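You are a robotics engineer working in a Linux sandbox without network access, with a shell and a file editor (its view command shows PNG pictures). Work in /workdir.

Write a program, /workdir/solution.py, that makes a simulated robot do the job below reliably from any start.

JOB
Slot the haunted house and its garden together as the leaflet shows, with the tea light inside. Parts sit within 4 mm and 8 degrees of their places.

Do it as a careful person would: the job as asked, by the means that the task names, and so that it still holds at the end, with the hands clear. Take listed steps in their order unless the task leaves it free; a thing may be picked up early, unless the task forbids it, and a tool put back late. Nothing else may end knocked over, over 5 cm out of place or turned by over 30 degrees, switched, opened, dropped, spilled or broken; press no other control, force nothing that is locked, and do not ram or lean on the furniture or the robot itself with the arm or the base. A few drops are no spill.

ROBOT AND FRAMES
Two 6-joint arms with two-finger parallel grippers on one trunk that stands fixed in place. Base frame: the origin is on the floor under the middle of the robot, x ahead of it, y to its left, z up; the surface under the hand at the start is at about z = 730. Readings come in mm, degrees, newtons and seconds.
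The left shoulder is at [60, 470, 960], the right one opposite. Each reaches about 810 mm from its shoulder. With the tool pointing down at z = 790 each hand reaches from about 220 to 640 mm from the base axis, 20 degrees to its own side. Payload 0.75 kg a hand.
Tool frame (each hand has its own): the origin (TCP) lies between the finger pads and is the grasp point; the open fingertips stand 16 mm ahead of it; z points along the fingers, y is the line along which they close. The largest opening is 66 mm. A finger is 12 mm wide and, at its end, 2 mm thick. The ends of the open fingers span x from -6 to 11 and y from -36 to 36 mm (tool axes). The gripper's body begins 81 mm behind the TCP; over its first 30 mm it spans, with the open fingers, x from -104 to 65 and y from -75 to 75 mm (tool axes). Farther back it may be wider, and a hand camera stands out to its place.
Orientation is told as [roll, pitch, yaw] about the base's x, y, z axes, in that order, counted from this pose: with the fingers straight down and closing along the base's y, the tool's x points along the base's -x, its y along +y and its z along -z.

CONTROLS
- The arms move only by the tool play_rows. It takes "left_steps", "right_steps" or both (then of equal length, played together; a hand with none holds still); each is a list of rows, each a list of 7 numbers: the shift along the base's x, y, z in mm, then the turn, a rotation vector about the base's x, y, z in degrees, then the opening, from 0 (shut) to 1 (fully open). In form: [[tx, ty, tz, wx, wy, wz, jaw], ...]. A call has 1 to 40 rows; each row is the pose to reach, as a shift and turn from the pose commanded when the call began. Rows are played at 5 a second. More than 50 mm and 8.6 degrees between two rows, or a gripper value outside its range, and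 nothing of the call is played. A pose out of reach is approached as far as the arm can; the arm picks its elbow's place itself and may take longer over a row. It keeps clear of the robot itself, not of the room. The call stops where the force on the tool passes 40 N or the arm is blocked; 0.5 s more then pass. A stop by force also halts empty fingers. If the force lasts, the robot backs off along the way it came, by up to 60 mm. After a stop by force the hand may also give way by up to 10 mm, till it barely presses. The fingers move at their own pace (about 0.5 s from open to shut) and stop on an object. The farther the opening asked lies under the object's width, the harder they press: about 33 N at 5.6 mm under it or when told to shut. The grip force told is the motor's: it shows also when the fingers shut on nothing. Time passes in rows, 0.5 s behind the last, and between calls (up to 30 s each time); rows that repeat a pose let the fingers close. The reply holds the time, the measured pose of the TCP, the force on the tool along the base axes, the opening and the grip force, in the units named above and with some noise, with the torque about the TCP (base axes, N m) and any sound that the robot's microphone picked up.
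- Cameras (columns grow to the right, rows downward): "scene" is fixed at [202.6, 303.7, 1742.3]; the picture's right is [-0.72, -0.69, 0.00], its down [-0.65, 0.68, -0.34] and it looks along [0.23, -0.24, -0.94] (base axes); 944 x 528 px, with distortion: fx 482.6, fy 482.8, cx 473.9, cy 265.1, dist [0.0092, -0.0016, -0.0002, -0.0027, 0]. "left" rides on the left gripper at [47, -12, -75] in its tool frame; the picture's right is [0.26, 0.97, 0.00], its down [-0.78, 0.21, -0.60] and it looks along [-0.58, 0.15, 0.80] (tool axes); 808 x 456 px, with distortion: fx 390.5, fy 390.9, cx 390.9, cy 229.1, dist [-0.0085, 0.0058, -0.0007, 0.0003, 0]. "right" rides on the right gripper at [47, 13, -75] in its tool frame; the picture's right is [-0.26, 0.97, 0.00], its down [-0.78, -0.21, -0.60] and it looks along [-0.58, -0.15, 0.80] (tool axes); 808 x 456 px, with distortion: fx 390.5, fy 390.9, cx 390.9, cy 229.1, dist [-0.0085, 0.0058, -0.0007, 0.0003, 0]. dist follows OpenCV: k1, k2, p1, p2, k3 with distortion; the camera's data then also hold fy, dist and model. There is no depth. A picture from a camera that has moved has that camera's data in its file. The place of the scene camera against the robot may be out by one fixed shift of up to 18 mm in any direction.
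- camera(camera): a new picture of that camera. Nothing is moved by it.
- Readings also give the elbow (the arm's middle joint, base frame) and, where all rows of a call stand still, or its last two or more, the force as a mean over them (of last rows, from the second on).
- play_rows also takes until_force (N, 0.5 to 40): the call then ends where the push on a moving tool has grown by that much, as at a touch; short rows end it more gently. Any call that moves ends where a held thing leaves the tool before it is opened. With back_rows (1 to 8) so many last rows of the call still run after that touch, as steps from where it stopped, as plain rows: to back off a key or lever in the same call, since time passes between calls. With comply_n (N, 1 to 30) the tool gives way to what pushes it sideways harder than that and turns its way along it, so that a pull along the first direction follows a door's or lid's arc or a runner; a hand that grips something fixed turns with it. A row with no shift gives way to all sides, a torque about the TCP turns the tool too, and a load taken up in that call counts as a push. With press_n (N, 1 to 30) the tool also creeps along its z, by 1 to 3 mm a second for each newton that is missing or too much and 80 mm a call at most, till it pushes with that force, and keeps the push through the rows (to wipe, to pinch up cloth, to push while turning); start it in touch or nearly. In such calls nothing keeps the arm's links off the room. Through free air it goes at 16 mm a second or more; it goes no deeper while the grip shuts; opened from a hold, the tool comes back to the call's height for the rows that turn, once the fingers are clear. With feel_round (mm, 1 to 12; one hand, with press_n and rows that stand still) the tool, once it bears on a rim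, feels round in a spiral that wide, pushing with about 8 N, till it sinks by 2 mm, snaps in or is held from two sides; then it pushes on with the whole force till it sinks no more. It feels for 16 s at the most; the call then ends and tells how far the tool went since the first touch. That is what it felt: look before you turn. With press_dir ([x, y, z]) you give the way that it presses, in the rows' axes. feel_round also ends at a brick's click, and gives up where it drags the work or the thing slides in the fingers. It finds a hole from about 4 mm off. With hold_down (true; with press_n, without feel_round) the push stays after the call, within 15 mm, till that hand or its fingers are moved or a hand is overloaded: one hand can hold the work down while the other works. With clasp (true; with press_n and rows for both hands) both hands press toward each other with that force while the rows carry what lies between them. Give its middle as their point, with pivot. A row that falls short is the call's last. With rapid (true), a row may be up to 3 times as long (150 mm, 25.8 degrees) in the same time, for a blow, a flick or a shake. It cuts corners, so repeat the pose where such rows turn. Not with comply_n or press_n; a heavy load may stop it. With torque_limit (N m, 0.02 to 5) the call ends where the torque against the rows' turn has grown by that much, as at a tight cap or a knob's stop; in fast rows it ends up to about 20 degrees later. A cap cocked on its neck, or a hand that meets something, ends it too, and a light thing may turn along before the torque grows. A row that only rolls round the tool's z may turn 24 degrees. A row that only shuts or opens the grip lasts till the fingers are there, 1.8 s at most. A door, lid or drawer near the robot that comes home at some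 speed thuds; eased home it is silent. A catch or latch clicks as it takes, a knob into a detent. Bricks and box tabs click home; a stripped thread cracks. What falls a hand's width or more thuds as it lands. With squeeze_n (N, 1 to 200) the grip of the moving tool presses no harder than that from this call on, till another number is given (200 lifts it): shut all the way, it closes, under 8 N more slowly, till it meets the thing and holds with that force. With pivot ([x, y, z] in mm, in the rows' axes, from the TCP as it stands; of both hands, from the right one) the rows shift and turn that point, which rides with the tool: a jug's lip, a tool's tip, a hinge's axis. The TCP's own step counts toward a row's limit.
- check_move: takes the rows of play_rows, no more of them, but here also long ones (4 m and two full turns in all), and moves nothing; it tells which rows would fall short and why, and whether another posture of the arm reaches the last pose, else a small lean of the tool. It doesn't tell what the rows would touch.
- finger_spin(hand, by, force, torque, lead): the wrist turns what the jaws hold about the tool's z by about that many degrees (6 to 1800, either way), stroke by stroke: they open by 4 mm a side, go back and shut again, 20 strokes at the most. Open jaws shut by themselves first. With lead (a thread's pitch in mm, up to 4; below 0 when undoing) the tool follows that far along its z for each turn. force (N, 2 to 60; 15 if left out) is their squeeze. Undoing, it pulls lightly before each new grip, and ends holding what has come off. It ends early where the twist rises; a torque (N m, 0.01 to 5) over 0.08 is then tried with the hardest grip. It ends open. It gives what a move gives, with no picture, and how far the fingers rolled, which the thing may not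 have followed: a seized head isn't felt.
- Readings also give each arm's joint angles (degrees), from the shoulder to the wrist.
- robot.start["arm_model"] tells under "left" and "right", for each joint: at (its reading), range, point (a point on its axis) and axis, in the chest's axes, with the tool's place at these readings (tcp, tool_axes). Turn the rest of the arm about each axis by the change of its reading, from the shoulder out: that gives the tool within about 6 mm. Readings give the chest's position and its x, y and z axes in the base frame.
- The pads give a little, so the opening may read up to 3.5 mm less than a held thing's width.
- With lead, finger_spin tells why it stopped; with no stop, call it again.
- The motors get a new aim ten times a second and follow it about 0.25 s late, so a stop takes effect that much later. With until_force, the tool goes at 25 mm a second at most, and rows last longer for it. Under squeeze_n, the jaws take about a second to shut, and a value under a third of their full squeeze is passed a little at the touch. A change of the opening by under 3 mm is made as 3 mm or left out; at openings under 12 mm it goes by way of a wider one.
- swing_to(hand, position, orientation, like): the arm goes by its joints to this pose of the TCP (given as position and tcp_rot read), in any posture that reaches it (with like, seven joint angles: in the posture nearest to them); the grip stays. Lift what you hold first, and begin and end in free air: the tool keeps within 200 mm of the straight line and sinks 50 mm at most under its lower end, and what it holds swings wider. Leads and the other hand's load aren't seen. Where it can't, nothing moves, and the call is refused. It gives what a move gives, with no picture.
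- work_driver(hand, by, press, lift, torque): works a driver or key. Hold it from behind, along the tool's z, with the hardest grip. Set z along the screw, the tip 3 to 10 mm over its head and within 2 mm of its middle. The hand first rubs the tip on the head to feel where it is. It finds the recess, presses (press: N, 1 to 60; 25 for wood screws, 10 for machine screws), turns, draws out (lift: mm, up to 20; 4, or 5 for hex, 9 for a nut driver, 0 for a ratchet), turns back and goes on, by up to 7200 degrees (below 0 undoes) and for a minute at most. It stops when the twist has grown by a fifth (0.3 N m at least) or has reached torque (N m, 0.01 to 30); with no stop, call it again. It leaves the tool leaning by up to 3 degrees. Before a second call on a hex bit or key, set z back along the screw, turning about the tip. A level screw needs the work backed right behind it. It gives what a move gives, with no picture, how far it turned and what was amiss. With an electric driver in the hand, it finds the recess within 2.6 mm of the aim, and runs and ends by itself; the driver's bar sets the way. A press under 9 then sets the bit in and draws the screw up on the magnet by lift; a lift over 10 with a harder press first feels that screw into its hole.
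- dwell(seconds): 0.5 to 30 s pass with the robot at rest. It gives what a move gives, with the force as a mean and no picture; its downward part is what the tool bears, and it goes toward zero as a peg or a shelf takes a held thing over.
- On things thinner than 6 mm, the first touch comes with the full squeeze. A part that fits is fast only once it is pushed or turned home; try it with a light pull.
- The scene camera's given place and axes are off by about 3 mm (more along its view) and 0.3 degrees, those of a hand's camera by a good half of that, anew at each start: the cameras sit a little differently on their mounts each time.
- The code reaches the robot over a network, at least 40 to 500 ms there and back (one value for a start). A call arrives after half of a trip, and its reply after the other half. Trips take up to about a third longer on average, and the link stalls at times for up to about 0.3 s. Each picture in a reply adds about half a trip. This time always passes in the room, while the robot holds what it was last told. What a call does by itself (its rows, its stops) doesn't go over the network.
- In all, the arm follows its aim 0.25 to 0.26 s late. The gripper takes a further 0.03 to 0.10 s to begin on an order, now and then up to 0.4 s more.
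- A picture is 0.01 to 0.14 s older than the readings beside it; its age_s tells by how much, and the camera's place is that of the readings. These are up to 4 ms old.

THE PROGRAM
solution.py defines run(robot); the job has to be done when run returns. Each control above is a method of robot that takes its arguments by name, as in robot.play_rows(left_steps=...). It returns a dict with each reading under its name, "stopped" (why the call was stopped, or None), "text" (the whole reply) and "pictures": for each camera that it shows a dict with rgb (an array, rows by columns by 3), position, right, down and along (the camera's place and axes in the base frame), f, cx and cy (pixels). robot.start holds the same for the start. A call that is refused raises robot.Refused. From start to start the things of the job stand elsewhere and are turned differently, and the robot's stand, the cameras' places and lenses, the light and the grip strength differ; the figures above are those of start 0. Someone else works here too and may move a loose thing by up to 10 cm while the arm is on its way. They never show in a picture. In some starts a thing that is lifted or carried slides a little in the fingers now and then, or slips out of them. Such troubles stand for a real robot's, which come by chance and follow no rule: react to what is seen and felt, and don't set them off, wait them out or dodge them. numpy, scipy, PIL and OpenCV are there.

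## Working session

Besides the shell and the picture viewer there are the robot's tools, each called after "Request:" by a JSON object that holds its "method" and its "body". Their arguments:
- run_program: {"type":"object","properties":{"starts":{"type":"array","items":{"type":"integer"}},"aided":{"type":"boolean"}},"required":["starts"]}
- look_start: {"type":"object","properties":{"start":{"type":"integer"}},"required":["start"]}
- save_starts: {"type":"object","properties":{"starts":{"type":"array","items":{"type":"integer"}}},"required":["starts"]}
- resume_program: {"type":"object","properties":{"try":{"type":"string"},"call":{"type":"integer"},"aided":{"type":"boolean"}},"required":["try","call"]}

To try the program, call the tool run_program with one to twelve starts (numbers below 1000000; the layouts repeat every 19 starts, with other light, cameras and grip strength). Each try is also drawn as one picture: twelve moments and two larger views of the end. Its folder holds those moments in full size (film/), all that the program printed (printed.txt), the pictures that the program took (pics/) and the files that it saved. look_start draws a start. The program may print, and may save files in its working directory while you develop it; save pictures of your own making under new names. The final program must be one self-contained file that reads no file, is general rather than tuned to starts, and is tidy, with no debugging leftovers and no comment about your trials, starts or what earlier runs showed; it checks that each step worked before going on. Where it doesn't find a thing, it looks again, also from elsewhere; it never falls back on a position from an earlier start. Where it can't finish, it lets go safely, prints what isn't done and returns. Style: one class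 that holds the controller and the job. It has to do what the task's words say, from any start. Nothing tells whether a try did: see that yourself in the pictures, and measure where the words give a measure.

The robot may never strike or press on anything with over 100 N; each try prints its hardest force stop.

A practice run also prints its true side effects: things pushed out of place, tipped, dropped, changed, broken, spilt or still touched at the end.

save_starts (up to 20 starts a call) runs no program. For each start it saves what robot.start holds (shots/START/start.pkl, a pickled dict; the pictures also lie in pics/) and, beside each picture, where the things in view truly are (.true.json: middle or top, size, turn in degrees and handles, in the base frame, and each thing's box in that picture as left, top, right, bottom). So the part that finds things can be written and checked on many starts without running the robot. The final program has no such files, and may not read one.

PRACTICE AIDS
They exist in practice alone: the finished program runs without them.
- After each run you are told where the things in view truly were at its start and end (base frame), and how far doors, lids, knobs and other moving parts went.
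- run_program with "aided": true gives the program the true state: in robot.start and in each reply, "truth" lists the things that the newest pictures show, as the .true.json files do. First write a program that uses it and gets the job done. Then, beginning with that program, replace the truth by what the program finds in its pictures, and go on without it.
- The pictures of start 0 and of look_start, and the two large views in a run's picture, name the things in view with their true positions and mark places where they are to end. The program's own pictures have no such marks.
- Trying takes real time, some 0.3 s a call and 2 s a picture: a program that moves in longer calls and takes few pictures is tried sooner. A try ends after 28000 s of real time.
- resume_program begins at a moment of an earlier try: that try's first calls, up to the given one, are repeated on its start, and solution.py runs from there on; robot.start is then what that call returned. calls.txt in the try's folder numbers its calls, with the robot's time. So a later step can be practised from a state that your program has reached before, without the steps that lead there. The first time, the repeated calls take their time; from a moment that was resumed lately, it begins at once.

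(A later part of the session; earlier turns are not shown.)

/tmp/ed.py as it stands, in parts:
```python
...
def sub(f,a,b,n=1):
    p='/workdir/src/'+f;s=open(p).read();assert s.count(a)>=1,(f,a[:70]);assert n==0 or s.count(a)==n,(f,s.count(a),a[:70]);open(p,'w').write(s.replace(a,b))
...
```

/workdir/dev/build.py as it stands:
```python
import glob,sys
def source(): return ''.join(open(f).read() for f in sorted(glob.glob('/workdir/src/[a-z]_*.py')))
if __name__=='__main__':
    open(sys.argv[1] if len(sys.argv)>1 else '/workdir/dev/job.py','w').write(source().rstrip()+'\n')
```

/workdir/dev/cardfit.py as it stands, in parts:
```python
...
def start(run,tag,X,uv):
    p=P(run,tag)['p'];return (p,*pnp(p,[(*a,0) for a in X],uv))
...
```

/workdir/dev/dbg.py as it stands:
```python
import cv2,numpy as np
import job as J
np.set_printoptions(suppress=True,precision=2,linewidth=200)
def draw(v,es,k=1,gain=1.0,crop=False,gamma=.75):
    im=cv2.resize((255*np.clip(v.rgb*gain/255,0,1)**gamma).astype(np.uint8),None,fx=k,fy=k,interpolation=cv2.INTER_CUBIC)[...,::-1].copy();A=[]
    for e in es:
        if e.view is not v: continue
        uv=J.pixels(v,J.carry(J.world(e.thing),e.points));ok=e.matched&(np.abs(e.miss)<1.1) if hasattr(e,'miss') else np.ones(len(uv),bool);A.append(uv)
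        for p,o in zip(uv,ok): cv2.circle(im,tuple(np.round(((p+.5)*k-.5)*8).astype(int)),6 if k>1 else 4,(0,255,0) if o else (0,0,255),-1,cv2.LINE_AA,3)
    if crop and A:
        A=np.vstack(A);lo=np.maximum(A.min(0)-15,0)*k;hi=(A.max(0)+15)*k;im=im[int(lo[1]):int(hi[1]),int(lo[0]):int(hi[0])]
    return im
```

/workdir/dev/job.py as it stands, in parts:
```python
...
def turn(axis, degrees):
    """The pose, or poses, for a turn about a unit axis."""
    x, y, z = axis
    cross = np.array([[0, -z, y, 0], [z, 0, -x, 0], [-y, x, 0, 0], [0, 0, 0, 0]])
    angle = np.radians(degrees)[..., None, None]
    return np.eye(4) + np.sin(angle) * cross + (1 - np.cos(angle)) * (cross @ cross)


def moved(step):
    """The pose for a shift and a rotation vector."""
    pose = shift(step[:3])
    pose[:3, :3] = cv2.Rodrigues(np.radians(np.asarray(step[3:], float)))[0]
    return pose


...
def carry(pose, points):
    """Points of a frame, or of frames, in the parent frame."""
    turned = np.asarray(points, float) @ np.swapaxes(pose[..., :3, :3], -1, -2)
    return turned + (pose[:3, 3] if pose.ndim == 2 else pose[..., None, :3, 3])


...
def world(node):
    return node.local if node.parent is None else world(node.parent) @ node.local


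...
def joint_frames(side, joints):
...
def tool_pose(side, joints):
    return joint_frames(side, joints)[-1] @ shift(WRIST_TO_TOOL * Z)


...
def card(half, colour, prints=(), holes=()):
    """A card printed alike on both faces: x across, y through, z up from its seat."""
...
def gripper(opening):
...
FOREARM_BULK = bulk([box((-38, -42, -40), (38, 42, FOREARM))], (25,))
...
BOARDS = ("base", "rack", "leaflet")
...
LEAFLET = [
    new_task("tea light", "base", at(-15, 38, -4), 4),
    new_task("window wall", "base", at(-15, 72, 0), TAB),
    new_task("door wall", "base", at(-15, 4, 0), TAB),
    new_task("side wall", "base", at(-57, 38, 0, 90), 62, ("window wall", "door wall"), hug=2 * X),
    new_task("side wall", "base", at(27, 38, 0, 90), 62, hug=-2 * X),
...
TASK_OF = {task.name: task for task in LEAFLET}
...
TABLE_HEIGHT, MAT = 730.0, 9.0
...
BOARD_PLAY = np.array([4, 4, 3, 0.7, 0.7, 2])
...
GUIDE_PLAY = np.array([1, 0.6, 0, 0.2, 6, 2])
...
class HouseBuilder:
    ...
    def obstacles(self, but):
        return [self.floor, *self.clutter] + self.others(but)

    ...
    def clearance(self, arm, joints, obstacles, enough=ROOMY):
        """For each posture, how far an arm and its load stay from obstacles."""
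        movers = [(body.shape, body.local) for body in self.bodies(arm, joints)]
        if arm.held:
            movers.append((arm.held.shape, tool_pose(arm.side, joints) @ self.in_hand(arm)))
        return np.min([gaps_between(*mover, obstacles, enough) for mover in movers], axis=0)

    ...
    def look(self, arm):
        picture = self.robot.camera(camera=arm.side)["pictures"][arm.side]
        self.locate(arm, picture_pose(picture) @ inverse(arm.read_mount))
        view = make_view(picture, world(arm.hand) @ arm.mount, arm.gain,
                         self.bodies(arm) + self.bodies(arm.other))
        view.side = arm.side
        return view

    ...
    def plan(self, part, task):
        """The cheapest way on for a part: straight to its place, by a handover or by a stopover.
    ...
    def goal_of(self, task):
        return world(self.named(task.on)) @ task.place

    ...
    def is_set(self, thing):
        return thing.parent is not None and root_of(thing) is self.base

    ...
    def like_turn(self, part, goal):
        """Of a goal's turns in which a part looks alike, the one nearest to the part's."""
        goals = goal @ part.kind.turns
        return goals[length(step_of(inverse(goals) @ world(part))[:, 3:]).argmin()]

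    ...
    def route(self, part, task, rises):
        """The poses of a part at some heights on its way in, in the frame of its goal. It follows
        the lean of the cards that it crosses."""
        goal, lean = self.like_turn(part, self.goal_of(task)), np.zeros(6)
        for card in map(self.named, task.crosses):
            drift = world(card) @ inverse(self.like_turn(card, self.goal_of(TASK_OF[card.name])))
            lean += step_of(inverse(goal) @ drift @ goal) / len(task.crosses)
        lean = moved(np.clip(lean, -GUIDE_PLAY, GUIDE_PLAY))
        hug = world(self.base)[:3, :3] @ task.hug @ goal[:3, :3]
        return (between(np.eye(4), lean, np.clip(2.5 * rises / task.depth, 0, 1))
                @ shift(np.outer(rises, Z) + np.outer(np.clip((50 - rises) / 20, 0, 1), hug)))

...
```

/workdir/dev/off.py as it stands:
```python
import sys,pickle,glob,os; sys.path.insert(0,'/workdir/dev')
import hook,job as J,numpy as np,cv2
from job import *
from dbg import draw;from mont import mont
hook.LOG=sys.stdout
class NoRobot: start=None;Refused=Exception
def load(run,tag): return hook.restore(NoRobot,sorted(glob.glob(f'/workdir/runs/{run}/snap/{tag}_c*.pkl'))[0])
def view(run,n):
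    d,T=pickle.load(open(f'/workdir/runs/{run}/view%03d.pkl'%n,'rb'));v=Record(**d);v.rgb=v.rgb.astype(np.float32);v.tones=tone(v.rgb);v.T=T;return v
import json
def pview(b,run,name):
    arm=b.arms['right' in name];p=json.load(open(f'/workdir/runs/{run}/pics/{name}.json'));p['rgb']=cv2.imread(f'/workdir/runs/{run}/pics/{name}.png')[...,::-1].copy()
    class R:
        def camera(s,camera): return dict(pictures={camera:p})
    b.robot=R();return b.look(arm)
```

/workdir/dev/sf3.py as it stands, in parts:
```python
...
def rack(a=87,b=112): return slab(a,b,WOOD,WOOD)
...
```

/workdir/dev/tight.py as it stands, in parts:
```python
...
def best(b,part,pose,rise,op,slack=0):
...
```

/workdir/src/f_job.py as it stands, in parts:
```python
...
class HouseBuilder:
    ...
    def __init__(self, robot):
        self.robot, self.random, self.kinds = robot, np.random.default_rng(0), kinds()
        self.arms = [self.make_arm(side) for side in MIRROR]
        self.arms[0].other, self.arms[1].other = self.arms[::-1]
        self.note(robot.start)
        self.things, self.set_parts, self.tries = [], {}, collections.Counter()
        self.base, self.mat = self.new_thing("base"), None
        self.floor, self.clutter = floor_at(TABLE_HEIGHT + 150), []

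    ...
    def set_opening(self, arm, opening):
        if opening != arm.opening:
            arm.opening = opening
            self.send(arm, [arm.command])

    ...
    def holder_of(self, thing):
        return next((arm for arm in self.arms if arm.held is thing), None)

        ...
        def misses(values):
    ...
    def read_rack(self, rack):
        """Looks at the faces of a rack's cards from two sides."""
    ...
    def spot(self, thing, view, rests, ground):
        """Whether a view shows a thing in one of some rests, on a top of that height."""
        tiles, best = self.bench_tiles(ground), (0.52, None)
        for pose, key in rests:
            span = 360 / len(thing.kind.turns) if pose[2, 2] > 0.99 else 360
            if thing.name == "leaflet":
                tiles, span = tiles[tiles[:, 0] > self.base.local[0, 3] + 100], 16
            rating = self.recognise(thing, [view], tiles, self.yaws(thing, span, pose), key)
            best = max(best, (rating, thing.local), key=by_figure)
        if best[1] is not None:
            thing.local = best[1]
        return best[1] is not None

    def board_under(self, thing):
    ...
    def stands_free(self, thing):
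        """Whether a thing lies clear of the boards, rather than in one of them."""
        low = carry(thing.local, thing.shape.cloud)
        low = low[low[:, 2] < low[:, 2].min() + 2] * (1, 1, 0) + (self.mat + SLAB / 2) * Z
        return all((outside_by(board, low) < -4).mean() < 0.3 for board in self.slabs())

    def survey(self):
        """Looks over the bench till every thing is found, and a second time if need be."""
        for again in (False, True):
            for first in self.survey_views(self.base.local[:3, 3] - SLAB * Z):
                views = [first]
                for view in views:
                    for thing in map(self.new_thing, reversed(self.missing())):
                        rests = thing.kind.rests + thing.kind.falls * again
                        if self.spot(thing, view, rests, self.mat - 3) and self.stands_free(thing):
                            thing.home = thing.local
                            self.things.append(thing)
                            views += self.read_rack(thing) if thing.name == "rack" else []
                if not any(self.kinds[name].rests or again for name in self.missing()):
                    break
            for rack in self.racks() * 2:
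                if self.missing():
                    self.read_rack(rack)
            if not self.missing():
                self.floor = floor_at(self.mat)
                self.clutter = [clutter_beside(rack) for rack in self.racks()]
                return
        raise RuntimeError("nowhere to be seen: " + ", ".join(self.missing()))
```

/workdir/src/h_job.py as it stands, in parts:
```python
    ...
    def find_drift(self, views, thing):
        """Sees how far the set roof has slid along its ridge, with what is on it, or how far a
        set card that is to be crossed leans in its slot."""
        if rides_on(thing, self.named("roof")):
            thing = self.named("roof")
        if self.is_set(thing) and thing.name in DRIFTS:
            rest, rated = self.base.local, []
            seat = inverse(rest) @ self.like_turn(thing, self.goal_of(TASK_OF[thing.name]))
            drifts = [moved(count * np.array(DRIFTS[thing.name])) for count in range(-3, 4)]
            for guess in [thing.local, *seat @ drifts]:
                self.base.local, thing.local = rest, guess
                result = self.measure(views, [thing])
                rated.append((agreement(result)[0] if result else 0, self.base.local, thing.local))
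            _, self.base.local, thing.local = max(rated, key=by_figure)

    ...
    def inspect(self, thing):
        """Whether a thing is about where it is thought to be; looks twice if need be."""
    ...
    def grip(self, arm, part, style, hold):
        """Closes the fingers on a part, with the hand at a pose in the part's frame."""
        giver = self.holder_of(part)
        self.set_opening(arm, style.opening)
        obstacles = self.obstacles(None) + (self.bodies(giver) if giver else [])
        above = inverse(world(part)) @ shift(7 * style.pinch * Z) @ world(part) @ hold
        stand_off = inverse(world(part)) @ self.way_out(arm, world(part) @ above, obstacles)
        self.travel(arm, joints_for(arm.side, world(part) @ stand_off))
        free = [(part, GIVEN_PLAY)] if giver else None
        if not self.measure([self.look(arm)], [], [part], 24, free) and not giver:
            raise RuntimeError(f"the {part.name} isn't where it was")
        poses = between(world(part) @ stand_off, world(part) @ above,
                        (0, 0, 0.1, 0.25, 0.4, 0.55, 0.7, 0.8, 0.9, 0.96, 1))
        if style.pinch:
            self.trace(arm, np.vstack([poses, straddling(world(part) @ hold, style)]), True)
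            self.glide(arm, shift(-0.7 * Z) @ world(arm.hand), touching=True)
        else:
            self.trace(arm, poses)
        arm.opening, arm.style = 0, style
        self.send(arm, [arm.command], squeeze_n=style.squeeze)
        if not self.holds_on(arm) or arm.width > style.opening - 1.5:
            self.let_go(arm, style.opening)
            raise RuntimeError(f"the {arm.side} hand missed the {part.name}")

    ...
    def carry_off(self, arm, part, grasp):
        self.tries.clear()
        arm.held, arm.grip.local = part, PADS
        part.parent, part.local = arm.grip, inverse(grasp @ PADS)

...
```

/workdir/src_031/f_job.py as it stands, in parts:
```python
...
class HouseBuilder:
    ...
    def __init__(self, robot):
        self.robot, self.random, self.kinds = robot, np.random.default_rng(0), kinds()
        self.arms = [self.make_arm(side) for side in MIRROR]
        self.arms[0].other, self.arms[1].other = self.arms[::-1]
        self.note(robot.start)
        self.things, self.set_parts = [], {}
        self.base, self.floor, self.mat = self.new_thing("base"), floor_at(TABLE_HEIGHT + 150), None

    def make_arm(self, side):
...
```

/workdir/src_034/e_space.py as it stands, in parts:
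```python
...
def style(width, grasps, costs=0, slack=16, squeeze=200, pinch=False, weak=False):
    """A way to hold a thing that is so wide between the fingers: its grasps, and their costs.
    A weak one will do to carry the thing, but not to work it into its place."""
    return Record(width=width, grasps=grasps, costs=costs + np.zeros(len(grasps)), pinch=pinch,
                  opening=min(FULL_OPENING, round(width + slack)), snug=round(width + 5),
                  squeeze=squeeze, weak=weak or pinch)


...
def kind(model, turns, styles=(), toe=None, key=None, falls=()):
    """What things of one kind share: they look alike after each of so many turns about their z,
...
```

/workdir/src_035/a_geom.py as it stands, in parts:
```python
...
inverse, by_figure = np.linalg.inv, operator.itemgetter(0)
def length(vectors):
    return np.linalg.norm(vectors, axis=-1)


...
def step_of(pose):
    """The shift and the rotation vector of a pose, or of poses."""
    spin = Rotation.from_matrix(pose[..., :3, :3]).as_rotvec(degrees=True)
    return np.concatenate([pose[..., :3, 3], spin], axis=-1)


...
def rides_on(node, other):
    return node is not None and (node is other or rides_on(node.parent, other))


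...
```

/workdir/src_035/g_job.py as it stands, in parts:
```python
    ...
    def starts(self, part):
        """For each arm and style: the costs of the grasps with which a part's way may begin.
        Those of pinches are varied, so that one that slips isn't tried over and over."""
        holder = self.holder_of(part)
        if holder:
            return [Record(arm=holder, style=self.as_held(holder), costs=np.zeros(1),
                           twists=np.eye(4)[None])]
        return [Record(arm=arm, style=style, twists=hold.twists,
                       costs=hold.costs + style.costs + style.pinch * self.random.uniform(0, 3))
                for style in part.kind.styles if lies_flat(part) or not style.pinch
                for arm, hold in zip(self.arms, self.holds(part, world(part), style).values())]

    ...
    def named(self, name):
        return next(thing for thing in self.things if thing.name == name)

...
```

View /workdir/pics/g.png

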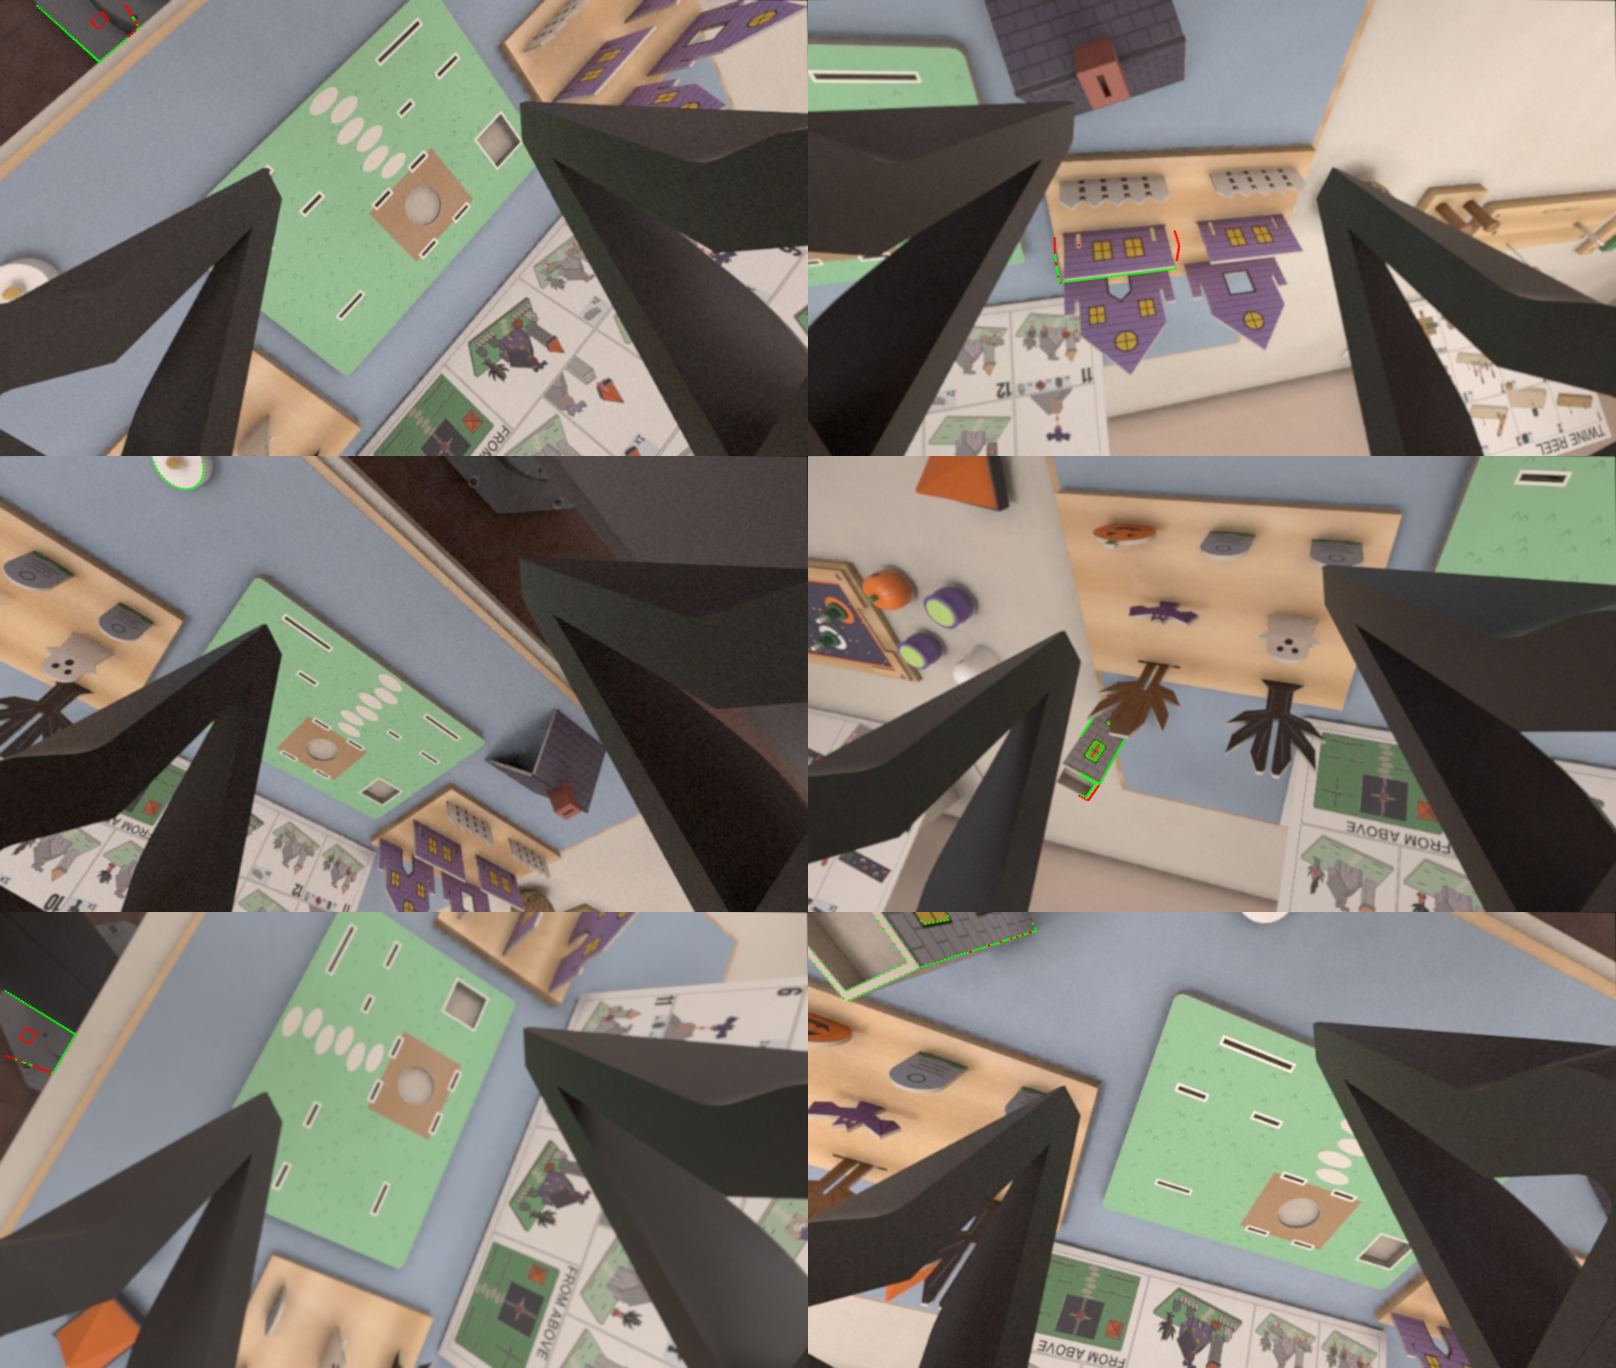

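```bash
cd /workdir; grep -n "ODD" runs/035_start146/trace.txt | cut -c1-900; grep -n "limit" runs/035_start146/calls.txt | cut -c1-400; cat > /tmp/k.py <<'E'
import sys,re; sys.path.insert(0,'/workdir/dev')
from off import *
b=load('035_start146','t07'); arm=b.arms[1]
for q in ([-4,34,121,67,74,120],[-8,24,117,54,72,152],[-2,33,112,55,71,135]):
    q=np.array(q,float); P=tool_pose('right',q); print(P.round(2))
    g=carry(P,gripper(66).cloud); print('gripper box',g.min(0).round(),g.max(0).round())
    f=carry(joint_frames('right',q)[2],FOREARM_BULK.cloud); print('forearm',f.min(0).round(),f.max(0).round(), 'elbow',joint_frames('right',q)[2][:3,3].round(),'wrist',joint_frames('right',q)[3][:3,3].round())
    print([(o.name,float(b.clearance(arm,q[None],[o])[0].round())) for o in b.obstacles(None) if b.clearance(arm,q[None],[o])[0]<60])
print([(t.name,world(t)[:3,3].round()) for t in b.things if not t.parent])
E
python3 /tmp/k.py; ls runs/035_start146/film
```

```text
610:   850 c321     ODD play_rows {'stopped': 'stopped in row 28 (right hand): the force on the tool passed its limit at 45 N (the readings are from after the stop); the commanded pose is now th
632:   881 c335     ODD play_rows {'stopped': 'stopped in row 4 (right hand): the force on the tool passed its limit at 58 N (the readings are from after the stop); the commanded pose is now the
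[[   0.99   -0.01   -0.16  370.78]
 [   0.14   -0.42    0.9  -314.51]
 [  -0.08   -0.91   -0.41  821.89]
 [   0.      0.      0.      1.  ]]
gripper box [ 262. -542.  783.] [ 451. -284.  952.]
forearm [ 222. -538.  887.] [ 440. -440. 1228.] elbow [ 277. -485. 1175.] wrist [ 403. -494.  904.]
[('floor', 42.0), ('base', 38.0), ('gravestone', 54.0), ('cap', 49.0)]
[[   0.95   -0.29   -0.13  395.58]
 [  -0.08   -0.6     0.8  -361.92]
 [  -0.31   -0.74   -0.59  858.43]
 [   0.      0.      0.      1.  ]]
gripper box [ 283. -571.  820.] [ 477. -328. 1033.]
forearm [ 175. -567.  953.] [ 457. -445. 1265.] elbow [ 235. -495. 1210.] wrist [ 422. -521.  977.]
[('cap', 56.0)]
[[   0.97   -0.     -0.23  399.15]
 [   0.18   -0.59    0.78 -327.  ]
 [  -0.14   -0.8    -0.58  817.99]
 [   0.      0.      0.      1.  ]]
gripper box [ 299. -536.  779.] [ 485. -292.  985.]
forearm [ 218. -527.  912.] [ 478. -434. 1234.] elbow [ 273. -477. 1179.] wrist [ 445. -483.  933.]
[('floor', 39.0), ('rack', 41.0), ('pumpkin', 55.0), ('gravestone', 38.0), ('cap', 57.0)]
[('base', array([ 451., -101.,  751.])), ('tower', array([ 259., -175.,  740.])), ('rack', array([ 556., -405.,  750.])), ('rack', array([554., 195., 751.])), ('leaflet', array([ 665., -107.,  738.])), ('cap', array([ 371., -529.,  747.]))]
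00_0s.png
01_56s.png
02_105s.png
03_179s.png
04_284s.png
05_443s.png
06_613s.png
07_811s.png
08_1003s.png
09_1233s.png
10_1524s.png
11_1790s.png
```

```bash
cd /workdir; cat > /tmp/e.py <<'E'
import sys; sys.path.insert(0,'/workdir/dev')
from ed import *
sub('f_job.py','''        """Whether a view shows a thing in one of some rests, on a top of that height."""''',
'''        """How surely a view shows a thing in one of some rests, on a top of that height."""''')
sub('f_job.py','''        if best[1] is not None:
            thing.local = best[1]
        return best[1] is not None
''','''        if best[1] is None:
            return 0
        rating, thing.local = best
        return rating
''')
sub('f_job.py','''                        if self.spot(thing, view, rests, self.mat - 3) and self.stands_free(thing):
                            thing.home = thing.local
                            self.things.append(thing)
                            views += self.read_rack(thing) if thing.name == "rack" else []
''','''                        rating = self.spot(thing, view, rests, self.mat - 3)
                        if rating and self.stands_free(thing):
                            views += self.admit(thing, rating)
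''')
sub('f_job.py','''    def survey(self):
''','''    def admit(self, thing, rating):
        """Adds a sighted thing to the known ones, unless a closer look speaks against it. Gives
        the pictures that it took of a rack."""
        thing.home = thing.local
        self.things.append(thing)
        if thing.name not in BOARDS and rating < 0.8 and not self.inspect(thing):
            self.things.remove(thing)
        return self.read_rack(thing) if thing.name == "rack" else []

    def survey(self):
''')
sub('h_job.py','''        if rides_on(thing, self.named("roof")):
            thing = self.named("roof")
''','''        if thing.parent and thing.parent.name == "roof":
            thing = thing.parent
''')
sub('g_job.py','''        Those of pinches are varied, so that one that slips isn't tried over and over."""
''','''        Those near one that has just failed are dearer, and those of pinches vary."""
        def costs(style, hold):
            hands = world(part) @ hold.twists @ style.grasps
            failed = sum(length(step_of(inverse(hand) @ hands)) < 25 for hand in self.misses)
            return hold.costs + style.costs + 1.5 * failed + style.pinch * self.random.uniform(0, 3)

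''')
sub('g_job.py','''        return [Record(arm=arm, style=style, twists=hold.twists,
                       costs=hold.costs + style.costs + style.pinch * self.random.uniform(0, 3))
''','''        return [Record(arm=arm, style=style, twists=hold.twists, costs=costs(style, hold))
''')
sub('f_job.py','''        self.things, self.set_parts, self.tries = [], {}, collections.Counter()
''','''        self.things, self.set_parts = [], {}
        self.tries, self.misses = collections.Counter(), []
''')
sub('h_job.py','''        self.tries.clear()
''','''        self.tries, self.misses = collections.Counter(), []
''')
sub('h_job.py','''        giver = self.holder_of(part)
        self.set_opening(arm, style.opening)
''','''        giver = self.holder_of(part)
        self.misses.append(world(part) @ hold)
        self.set_opening(arm, style.opening)
''')
E
python3 /tmp/e.py; python3 dev/build.py; awk 'length>100' src/*.py; cat src/a_geom.py; grep -n "def restore" -A25 dev/hook.py
```

```text
"""Slots a card haunted house and its garden together, as its leaflet shows.

Lengths are in mm and angles in degrees. Every thing, hand and camera is a
frame in one tree. Edge models of the things are fitted to the pictures of the
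hand cameras, which places the things and calibrates the arms. One hand sets a
part while the other watches; a part that no single arm can both fetch and set
changes hands on its way.
"""
import collections
import contextlib
import functools
import itertools
import operator
from types import SimpleNamespace as Record

import cv2
import numpy as np
from scipy.optimize import least_squares
from scipy.spatial import ConvexHull
from scipy.spatial.transform import Rotation

# ------------------------------------------------------------------ geometry

X, Y, Z = np.eye(3)
inverse, by_figure = np.linalg.inv, operator.itemgetter(0)


def length(vectors):
    return np.linalg.norm(vectors, axis=-1)


def unit(vectors):
    return np.asarray(vectors, float) / length(vectors)[..., None]


def shift(offset):
    """The pose, or poses, for a shift."""
    pose = np.tile(np.eye(4), np.shape(offset)[:-1] + (1, 1))
    pose[..., :3, 3] = offset
    return pose


def turn(axis, degrees):
    """The pose, or poses, for a turn about a unit axis."""
    x, y, z = axis
    cross = np.array([[0, -z, y, 0], [z, 0, -x, 0], [-y, x, 0, 0], [0, 0, 0, 0]])
    angle = np.radians(degrees)[..., None, None]
    return np.eye(4) + np.sin(angle) * cross + (1 - np.cos(angle)) * (cross @ cross)


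def moved(step):
    """The pose for a shift and a rotation vector."""
    pose = shift(step[:3])
    pose[:3, :3] = cv2.Rodrigues(np.radians(np.asarray(step[3:], float)))[0]
    return pose


def step_of(pose):
    """The shift and the rotation vector of a pose, or of poses."""
    spin = Rotation.from_matrix(pose[..., :3, :3]).as_rotvec(degrees=True)
    return np.concatenate([pose[..., :3, 3], spin], axis=-1)


def carry(pose, points):
    """Points of a frame, or of frames, in the parent frame."""
    turned = np.asarray(points, float) @ np.swapaxes(pose[..., :3, :3], -1, -2)
    return turned + (pose[:3, 3] if pose.ndim == 2 else pose[..., None, :3, 3])


def from_axes(x, y, z, origin=(0, 0, 0)):
    left, _, right = np.linalg.svd(np.array([x, y, z], float).T)
    pose = shift(origin)
    pose[:3, :3] = left @ right
    return pose


def about(point, pose):
    """The same turn, made about a point."""
    return shift(point) @ pose @ shift(-np.asarray(point, float))


def sliding(offset, swing, pose):
    """A motion in the level: a swing about the upright through a pose, and a shift."""
    return shift(offset * (1, 1, 0)) @ about(pose[:3, 3], turn(Z, swing))


def between(start, end, shares):
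    """Poses on the straight way from one pose to another."""
    step = step_of(inverse(start) @ end)
    return np.array([start @ moved(step * share) for share in shares])


def staged(stages, rows):
    """Rows of numbers that pass through stages, each in its given row."""
    return np.array([np.interp(np.arange(rows[-1] + 1), rows, values) for values in zip(*stages)]).T


def grid(*axes):
    return np.stack(np.meshgrid(*axes, indexing="ij"), axis=-1).reshape(-1, len(axes))


def heading(vectors):
    return np.degrees(np.arctan2(vectors[..., 1], vectors[..., 0]))


def angle_between(a, b):
    return np.degrees(np.arccos(np.clip((unit(a) * unit(b)).sum(-1), -1, 1)))


def frame(name, parent=None, local=np.eye(4), **details):
    """A node of the tree, with its pose in its parent. It compares equal to itself alone."""
    return Record(identity=object(), name=name, parent=parent, local=local, **details)


def world(node):
    return node.local if node.parent is None else world(node.parent) @ node.local


def root_of(node):
    return node if node.parent is None else root_of(node.parent)


def rides_on(node, other):
    return node is not None and (node is other or rides_on(node.parent, other))


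def attach(node, parent):
    """Hangs a frame under another one, or under none, without moving it."""
    pose = world(node)
    node.parent = parent
    node.local = pose if parent is None else inverse(world(parent)) @ pose


87:def restore(robot,path):
88-    d,st=pickle.load(open(path,'rb'));b=J.HouseBuilder.__new__(J.HouseBuilder);vars(b).update(d);b.robot=Tap(robot);STATE.update(st)
89-    for a in b.arms: vars(a).setdefault('midlines',[]);vars(a).setdefault('aim',np.zeros(3))
90-    vars(b).setdefault('clutter',[]);b.kinds=J.kinds();STATE['clock']=getattr(robot,'start',None) and robot.start.get('clock',0) or 0
91-    for t in b.things:
92-        t.kind=b.kinds[t.name];t.shape=t.kind.shape;t.home=getattr(t,'home',J.world(t))
93-    return b
94-def listing(b):
95-    for t in b.things: log('T',t.name,J.step_of(J.world(t)).round(1))
96-
97-class Enough(BaseException): pass
98-MAXFAIL=4
99-def before(name,act):
100-    f=getattr(J.HouseBuilder,name)
101-    def g(s,*a,**k): act(s,*a,**k);return f(s,*a,**k)
102-    setattr(J.HouseBuilder,name,g)
103-def b_set(s,task): STATE['fails']=0;snapshot(s,'t%02d'%task.number);log('TASK',task.number,task.name,'cpu %.0f'%time.process_time())
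104-def b_rec(s,task):
105-    STATE['fails']=STATE.get('fails',0)+1;snapshot(s,'r%02d'%task.number)
106-    if STATE['fails']>=MAXFAIL: raise Enough('too many mishaps')
107-before('set_part',b_set);before('recover',b_rec);before('survey',lambda s:snapshot(s,'cal'));before('assemble',listing);before('check_work',lambda s:snapshot(s,'chk'))
108-def after_fp(s,r,arm,goal):
109-    if r is None:
110-        obs=s.obstacles(arm.held)+s.bodies(arm.other);ends=np.array([arm.joints,goal])
111-        log('NOPATH',arm.side,arm.joints.round(),goal.round(),[(o.name,g.round(1)) for o in obs for g in [s.clearance(arm,ends,[o],25)] if g.min()<20])
112-        STATE['np']=STATE.get('np',0)+1;s.np_goal=(arm.side,goal);snapshot(s,'np%d'%STATE['np'])
```

```bash
cd /workdir; sed -i "s/vars(b).setdefault('clutter',\[\]);/vars(b).setdefault('clutter',[]);vars(b).setdefault('misses',[]);/" dev/hook.py; sed -n 1,12p runs/035_start146/calls.txt | cut -c1-500; cat runs/035_start146/pics/005_left.json 2>/dev/null | head -c 600; sed -n 1,86p dev/hook.py | cut -c1-220
```

```text
1 5.6 s swing_to
2 6.5 s swing_to
3 10.4 s play_rows
4 10.6 s camera
5 15.4 s play_rows
6 15.6 s camera
7 19.0 s play_rows
8 24.4 s play_rows
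9 28.9 s play_rows
10 31.7 s play_rows
11 31.9 s camera
12 36.0 s play_rows
{"position": [439.3, 60.9, 1118.6], "right": [-0.899, 0.4035, -0.1702], "down": [0.4018, 0.9146, 0.0455], "along": [0.174, -0.0275, -0.9844], "f": 390.5, "cx": 390.9, "cy": 229.1, "fy": 390.9, "dist": [-0.0085, 0.0058, -0.0007, 0.0003, 0], "model": "radial", "age_s": 0.027}"""Development wrapper: logs, overlays, snapshots."""
import os
os.environ.setdefault('OMP_NUM_THREADS','1');os.environ.setdefault('OPENBLAS_NUM_THREADS','1')
import sys,time,pickle,functools,traceback,cv2,numpy as np
cv2.setNumThreads(1)
import job as J
from dbg import draw
LOG=None;T0=time.time();STATE=dict(calls=0,clock=0,pic=0,n=0,depth=0)
def log(*a):
    global LOG
    LOG=LOG or open('trace.txt','w')
    print('%6.0f c%d'%(STATE['clock'],STATE['calls']),' '*STATE['depth'],*a,file=LOG,flush=True)
J.log=log
class Tap:
    def __init__(s,r): s.r=r;s.start=r.start;s.Refused=r.Refused
    def __getattr__(s,n):
        f=getattr(s.r,n)
        def g(**k):
            STATE['calls']+=1
            try:o=f(**k)
            except s.r.Refused as e: log('REFUSED',n,e);raise
            STATE['clock']=o.get('clock',STATE['clock']);STATE['last']=o if n!='camera' else STATE.get('last')
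            odd={k:v for k,v in o.items() if v and not k.startswith(('left_','right_','chest','text','truth','stops so far','clock','pictures','left joints','right joints'))}
            if odd: log('ODD',n,str(odd)[:160])
            if n=='camera' and STATE.get('sought'):
                tr=[(t['name'],t['centre'],t.get('yaw'),t.get('tilt')) for t in o.get('truth',[]) if any(w in t['name'] for w in STATE['sought'].split()[:1])]
                if tr!=STATE.get('tr') and tr: log('TRUTH',tr);STATE['tr']=tr
            return o
        return g
def wrap(name,after=None,enter=False):
    f=getattr(J.HouseBuilder,name,None)
    if f is None: return
    @functools.wraps(f)
    def g(s,*a,**k):
        if enter: log('>',name,*[getattr(x,'side',None) or getattr(x,'name','') for x in a if isinstance(x,J.Record)]);STATE['depth']+=1
        try: r=f(s,*a,**k)
        except RuntimeError as e:
            if enter and not getattr(e,'told',0): log('!',name,e);e.told=1
            raise
        except Exception as e:
            if not getattr(e,'told',0): log('!BUG',traceback.format_exc());e.told=1
            raise
        finally:
            if enter: STATE['depth']-=1
        if after: after(s,r,*a,**k)
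        return r
    setattr(J.HouseBuilder,name,g)
def after_look(s,v,arm):
    STATE['pic']+=1;v.n=STATE['pic'];v.call=STATE['calls']
    if KEEP or STATE.get('sought'): pickle.dump((dict(vars(v),rgb=v.rgb.astype(np.float16),tones=None),[(t.name,J.world(t)) for t in s.things]),open('view%03d.pkl'%v.n,'wb'))
_fit=J.fit
def fit(*a,**k):
    r=_fit(*a,**k);STATE['fit']=r;r.moved=[(n.name,n.local) for n,_ in a[3]]
    if STATE.get('measuring'): r.images=[draw(v,r.edges,1) for v in a[0]]
    return r
J.fit=fit
_measure=J.HouseBuilder.measure
def measure(s,views,needed,around=(),*a,**k):
    targets=list({id(t):t for x in (*needed,*around) for t in(x,J.root_of(x)) if hasattr(t,'shape')}.values())
    before=[J.world(t) for t in targets];STATE['measuring']=True
    try: r=_measure(s,views,needed,around,*a,**k)
    finally: STATE['measuring']=False
    f=STATE['fit'];STATE['n']+=1;os.makedirs('ov',exist_ok=True);cv2.imwrite('ov/%03d.jpg'%STATE['n'],np.hstack(f.images))
    log('M%d'%STATE['n'],'ok' if r else 'BAD',[v.n for v in views],'%d/%.2f'%J.agreement(f,None),*['| %s %s %s'%(t.name,' '.join('%d/%.2f'%J.agreement(f,t,v) for v in views),J.step_of(J.inverse(b)@J.world(t)).round(1)) f
    return r
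J.HouseBuilder.measure=measure
wrap('look',after_look)
wrap('recognise',lambda s,r,t,views,*a,**k: r>.25 and log('R',t.name,[v.n for v in views],'%.2f'%r,J.step_of(J.world(t)).round(1)))
def after_follow(s,r,arm,path,*a,**k):
    o=STATE['last'];log('f',arm.side[0],len(path),'miss',(J.world(arm.hand)[:3,3]-J.tool_pose(arm.side,path[-1])[:3,3]).round(1),(arm.joints-path[-1]).round(2),'q',arm.joints.round().astype(int),'F',o[arm.side+'_force'],
wrap('follow',after_follow)
wrap('carry_through',lambda s,r,arm,goal,poses: log('at',J.step_of(J.inverse(goal)@J.world(arm.held)).round(1),'aim',J.step_of(poses[-1]).round(1)))
for n in 'wiggle peck stand_down true_up nest work_down get_ready place_base find_base calibrate survey read_rack park aim_at advance lift seat hand_over set_part let_go seek keep_track find_in_hand check_work inspect gr
def after_plan(s,r,part,task):
    g=r.start.style.grasps[r.index];st=r.start.style
    log('PLAN',part.name,r.start.arm.side,r.way,'%.1f'%r.cost,'pinch %d'%st.width if st.pinch else '','tcp %s dir %s'%(g[:3,3].round(),g[:3,2].round(2)))
wrap('plan',after_plan)
wrap('offset_from',lambda s,r,*a,**k: log('OFF',a[0].name,r.round(2)))
wrap('watch',lambda s,r,arm,*a,**k: log('grip',arm.side,J.step_of(J.inverse(J.PADS)@arm.grip.local).round(2),np.round(arm.midlines,1)))
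KEEP=False
def snapshot(b,tag):
    d={k:v for k,v in vars(b).items() if k not in('robot','kinds','get_ready')};os.makedirs('snap',exist_ok=True)
    kept=[(t,t.kind,t.shape) for t in b.things]
    for t,_,_ in kept: t.kind=t.shape=None
    pickle.dump((d,{k:STATE[k] for k in('calls','pic','n')}),open('snap/%s_c%d.pkl'%(tag,STATE['calls']),'wb'))
    for t,t.kind,t.shape in kept: pass
```

```bash
cd /workdir; cat > /tmp/g.py <<'E'
import glob,os,cv2,numpy as np
rows=[]
for d in sorted(glob.glob('/workdir/runs/0[23]*_*')):
    for side in ('left','right'):
        fs=sorted(glob.glob(f'{d}/pics/0[0-9][0-9]_{side}.png'))[2:5]
        if not fs: continue
        o=[]
        for f in fs:
            im=cv2.imread(f)[...,::-1].astype(np.float32); g=im.mean(2)
            s=cv2.blur(im,(5,5)); br=s[...,1]>=np.median(s[...,1]); gr=s[...,1]**2/(s[...,0]*s[...,2]+1)
            m=br&(gr>=np.percentile(gr[br],80))
            n=1.48*np.median(np.abs((g-cv2.GaussianBlur(g,(0,0),2))[m]))
            G=lambda s:np.hypot(*np.gradient(cv2.GaussianBlur(g,(0,0),s)))
            a,b=G(0.7),G(2.0); e=(a>=cv2.dilate(a,np.ones((3,3))))&(b>np.percentile(b,97))
            R=np.percentile(a[e]/b[e],50); sig=np.sqrt(max(0,(4-R*R*.49)/(R*R-1)))
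            o.append([n,sig,*(np.median(s[m],0)/(120,161,114))])
        rows.append((os.path.basename(d),side,*np.median(o,0)))
seen={}
for r in rows: seen[(r[0].split('_')[1],r[1])]=r
rows=list(seen.values()); A=np.array([r[2:] for r in rows]); print(len(A))
A=np.c_[A,A[:,2]/A[:,3],A[:,4]/A[:,3]]
for k,n in enumerate('noise blur r g b r/g b/g'.split()):
    o=np.argsort(A[:,k]); print(n,np.percentile(A[:,k],[0,5,50,95,100]).round(2),[ (rows[i][0],rows[i][1][0],round(A[i,k],2)) for i in list(o[:2])+list(o[-3:])])
E
python3 /tmp/g.py | sed 's/np.float[0-9]*//g'
```

```text
159
noise [0.72 0.76 1.33 2.25 2.42] [('033_start113', 'l', (0.72)), ('024_start67', 'l', (0.72)), ('033_start120', 'r', (2.41)), ('027_start85', 'r', (2.41)), ('032_start99', 'r', (2.42))]
blur [0.4  0.46 0.67 1.01 1.09] [('035_start150', 'l', (0.4)), ('027_start69', 'l', (0.4)), ('032_start97', 'r', (1.06)), ('032_start104', 'l', (1.07)), ('034_start128', 'r', (1.09))]
r [0.72 0.85 0.97 1.12 1.27] [('028_start95', 'l', (0.72)), ('027_start65', 'r', (0.79)), ('023_start39', 'l', (1.24)), ('034_start126', 'l', (1.26)), ('035_start144', 'l', (1.27))]
g [0.77 0.89 1.   1.16 1.31] [('028_start95', 'l', (0.77)), ('027_start65', 'r', (0.83)), ('023_start39', 'l', (1.25)), ('034_start126', 'l', (1.31)), ('035_start144', 'l', (1.31))]
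b [0.75 0.85 0.99 1.14 1.38] [('028_start95', 'l', (0.75)), ('027_start65', 'r', (0.8)), ('035_start144', 'l', (1.24)), ('034_start126', 'l', (1.28)), ('035_start133', 'r', (1.38))]
r/g [0.71 0.93 0.97 1.02 1.04] [('035_start133', 'r', (0.71)), ('035_start144', 'r', (0.88)), ('024_start66', 'r', (1.03)), ('027_start64', 'l', (1.03)), ('033_start118', 'r', (1.04))]
b/g [0.87 0.94 0.98 1.01 1.18] [('033_start113', 'l', (0.87)), ('023_start46', 'r', (0.92)), ('035_start142', 'l', (1.04)), ('033_start115', 'l', (1.05)), ('035_start133', 'r', (1.18))]
```

```bash
cd /workdir; head -5 runs/033_start113/printed.txt; head -12 runs/033_start113/trace.txt | cut -c1-200; cat > /tmp/h.py <<'E'
import sys,io,time; sys.path.insert(0,'/workdir/dev')
from off import *
hook.LOG=io.StringIO()
rng=np.random.default_rng(0)
for d in sorted(glob.glob('/workdir/runs/035_*')):
    run=os.path.basename(d)
    try: b=load(run,'t00')
    except Exception: continue
    true=b.base.local.copy(); b.things=[]
    name=sorted(os.path.basename(f)[:-4] for f in glob.glob(d+'/pics/*.png') if not os.path.basename(f).startswith('000'))[0]
    arm=b.arms['right' in name]; out=[]
    arm.calibration=np.zeros(18); arm.mount=arm.read_mount; arm.width=66
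    for cast in ([1,1,1],[1.25,.95,.75],[.75,1,1.3],[.85,1.15,.85],[1.15,.85,1.1]):
        p=json.load(open(f'{d}/pics/{name}.json'));p['rgb']=np.clip(cv2.imread(f'{d}/pics/{name}.png')[...,::-1]*np.array(cast),0,255).astype(np.uint8)
        class R:
            def camera(s,camera): return dict(pictures={camera:p})
        b.robot=R(); arm.gain=None; v=b.look(arm); b.base.play=3*BOARD_PLAY
        r=b.spot(b.base,v,b.base.kind.rests,TABLE_HEIGHT+MAT)
        out.append('%.2f/%d'%(r,length((b.base.local-true)[:2,3])))
    print(run,name,*out)
E
python3 /tmp/h.py
```

```text
At the tea light: the left camera gets no view.
numpy/linalg/_linalg.py:2431: RuntimeWarning: invalid value encountered in det
  r = _umath_linalg.det(a, signature=signature)
At the tea light: SVD did not converge.
At the tea light: SVD did not converge.
     0 c0  > get_ready
     5 c2   > find_base
     8 c3    f l 13 miss [-0.   0.1 -1.4] [-0.   -0.01  0.3   0.07 -0.29 -0.08] q [35 26 73 37 67 64] F [5.8, -5.0, 0.1] w 66.0
     8 c4    R base [1] 0.96 [ 476.1 -116.   769.1   -1.6   -1.9  -90.6]
     8 c4   > calibrate
    13 c5    f l 10 miss [0.3 0.9 0.2] [-0.03 -0.21  0.35 -0.07 -0.27 -0.26] q [ 45  35  62  31  47 107] F [-4.9, 4.7, -0.3] w 66.0
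    13 c6    R base [2] 0.96 [ 474.4 -113.5  764.4   -1.6   -1.2  -90.6]
    13 c6    M1 ok [2] 1117/0.96 | base 1117/0.96 [-0.  0. -0. -0. -0. -0.]
    29 c9    f l 60 miss [-1.8  0.8 -1.1] [ 0.16 -0.27  0.72 -0.14 -0.06  0.77] q [  72   50   46  -47   75 -107] F [0.9, -1.2, 2.1] w 66.0
    29 c10    R base [3] 0.96 [ 465.4 -100.6  744.3   -0.1    2.7  -91.7]
    29 c10    M2 ok [3] 1119/0.96 | base 1119/0.96 [-0. -0.  0. -0.  0.  0.]
    33 c11    f l 10 miss [ 1.6 -1.2  1.4] [-0.11  0.51 -1.29  0.48  1.15 -0.56] q [  46   31   73   -3   39 -138] F [5.1, -4.7, -0.8] w 66.0
035_start135 005_left 0.96/5 0.96/5 0.96/5 0.96/5 0.96/5
035_start139 005_left 0.96/13 0.94/13 0.96/13 0.96/13 0.96/13
035_start140 005_left 0.96/24 0.96/24 0.96/24 0.96/24 0.96/24
035_start141 006_left 0.00/74 0.00/75 0.00/74 0.00/74 0.00/74
035_start142 005_left 0.97/4 0.96/4 0.96/4 0.96/4 0.96/4
035_start144 005_left 0.97/12 0.97/12 0.97/12 0.97/12 0.97/12
035_start146 005_left 0.96/10 0.94/10 0.97/10 0.96/10 0.96/10
035_start148 007_left 0.97/5 0.97/5 0.97/5 0.97/5 0.97/5
035_start149 005_left 0.96/9 0.96/9 0.96/9 0.96/9 0.96/9
035_start150 005_left 0.96/7 0.96/7 0.96/7 0.96/7 0.96/7
035_start151 005_left 0.96/16 0.96/16 0.96/16 0.96/16 0.96/16
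```

```bash
cd /workdir; head -8 runs/035_start141/trace.txt | cut -c1-150; cat > /tmp/h.py <<'E'
import sys,io,time; sys.path.insert(0,'/workdir/dev')
from off import *
run='035_start141'; d='/workdir/runs/'+run
b=load(run,'t00'); b.things=[]
for name in sorted(os.path.basename(f)[:-4] for f in glob.glob(d+'/pics/*.png') if not os.path.basename(f).startswith('000'))[:2]:
    arm=b.arms['right' in name]
    arm.calibration=np.zeros(18); arm.mount=arm.read_mount; arm.width=66
    for g in (None,np.ones(3)):
        arm.gain=g; v=pview(b,run,name); b.base.play=3*BOARD_PLAY
        print(name,v.gain,b.spot(b.base,v,b.base.kind.rests,TABLE_HEIGHT+MAT))
E
python3 /tmp/h.py | cut -c1-150
```

```text
     0 c0  > get_ready
     6 c2   > find_base
    11 c3    f l 14 miss [ 0.8 -0.6  0.5] [ 0.09  0.09 -0.38 -0.16  0.04  0.18] q [15 34 79 56 86  3] F [-5.2, 1.0, 0.0] w 65.9
    16 c5    f l 10 miss [-1.1  0.9 -1.1] [-0.03 -0.    0.15 -0.26  0.16  0.01] q [ 7 30 79 56 94 35] F [3.2, -1.1, -1.8] w 65.9
    24 c7    f r 18 miss [0.9 0.6 0.7] [ 0.11  0.24 -0.55 -0.17  0.32  0.31] q [10 18 90 43 85  9] F [-4.3, -0.2, 0.2] w 65.9
    24 c8    R base [3] 0.34 [ 418.9    0.5  729.3    2.3    2.3 -176.2]
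    30 c9    f r 15 miss [ 1.  -0.   0.1] [ 0.04  0.03 -0.08 -0.33 -0.07  0.05] q [56  5 96  5 77  5] F [1.6, 2.9, -1.1] w 65.9
    30 c10    R base [4] 0.96 [ 459.4   -7.4  740.2    2.7   -7.2 -175.2]
006_left [1.   1.03 1.  ] 0
006_left [1. 1. 1.] 0
009_left [0.95 0.98 0.95] 0
009_left [1. 1. 1.] 0
```

```bash
cd /workdir; python3 dev/build.py; python3 /tmp/unused.py dev/job.py; cat dev/conf.json; timeout 200 python3 dev/planoff.py 18 2>&1 | tail -25 | cut -c1-160
```

```text
unused globals ['run']
unused methods ['__init__']
unused fields ['identity']
route shadows {'card'}
{"keep":false,"maxfail":6}
18 tea:r7 [[-42   0  12] t7] win:l5 doo:l5 sid:lH24 sid:lH20 roo:l4 bat:r1 tow:r1 cap:r5 bla:r1 bro:r3 gra:r2 gra:r0 pum:r9 gho:r6 fen:l2 fen:lH13 t30
```

```bash
cd /workdir; cat > /tmp/e.py <<'E'
import sys; sys.path.insert(0,'/workdir/dev')
from ed import *
sub('h_job.py','''        for card in map(self.named, task.crosses):
            drift = world(card) @ inverse(self.like_turn(card, self.goal_of(TASK_OF[card.name])))
''','''        for name in task.crosses:
            other = self.named(name)
            drift = world(other) @ inverse(self.like_turn(other, self.goal_of(TASK_OF[name])))
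''')
E
python3 /tmp/e.py; python3 dev/build.py; python3 /tmp/unused.py dev/job.py; cat > /tmp/k.py <<'E'
import sys,re; sys.path.insert(0,'/workdir/dev')
from off import *
import importlib.util
b=load('035_start146','t10'); part=b.named('brown tree'); t=LEAFLET[10]
bt=b.named('black tree'); bt.local=bt.local@moved((0.3,0.5,0,4,0.2,1))
print(step_of(b.route(part,t,np.array([100.,40,20,0]))).round(2))
goal=b.like_turn(part,b.goal_of(t)); mouth=b.like_turn(part,world(bt)@turn(Z,90)); print(np.clip(step_of(inverse(goal)@mouth),-GUIDE_PLAY,GUIDE_PLAY).round(2))
b=load('035_start146','t04'); part=[x for x in b.things if x.name=='side wall' and not b.is_set(x)][0]
b.misses=[]; p=b.plan(part,LEAFLET[4]); print(p.cost)
for k in range(3):
    b.misses.append(world(part)@p.start.twists[p.index]@p.start.style.grasps[p.index]); p=b.plan(part,LEAFLET[4])
print(step_of(b.route(part,LEAFLET[4],np.array([100.,40,20,0]))).round(2))
E
python3 /tmp/k.py | cut -c1-170
```

```text
unused globals ['run']
unused methods ['__init__']
unused fields ['identity']
[[-7.02 -0.27 99.68 -0.08 -4.56  0.63]
 [-2.2  -0.32 39.88 -0.08 -4.47  0.62]
 [-0.32 -0.16 19.98 -0.04 -2.24  0.31]
 [ 0.    0.    0.    0.    0.    0.  ]]
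[ 0.93 -0.36  0.   -0.08 -4.56  0.63]
     0 c206  PLAN side wall left handover 16.9  tcp [-37.   0.  55.] dir [ 0.91  0.   -0.42]
16.911311919733095
     0 c206  PLAN side wall left handover 18.4  tcp [-37.   0.  55.] dir [ 0.91  0.   -0.42]
     0 c206  PLAN side wall left handover 19.9  tcp [-37.   0.  55.] dir [ 0.91  0.   -0.42]
     0 c206  PLAN side wall left handover 21.2  tcp [43.  0. 44.] dir [-0.71  0.   -0.71]
[[  0.   0. 100.   0.   0.   0.]
 [  0.   1.  40.   0.   0.   0.]
 [  0.   2.  20.   0.   0.   0.]
 [  0.   2.  -0.   0.   0.   0.]]
```

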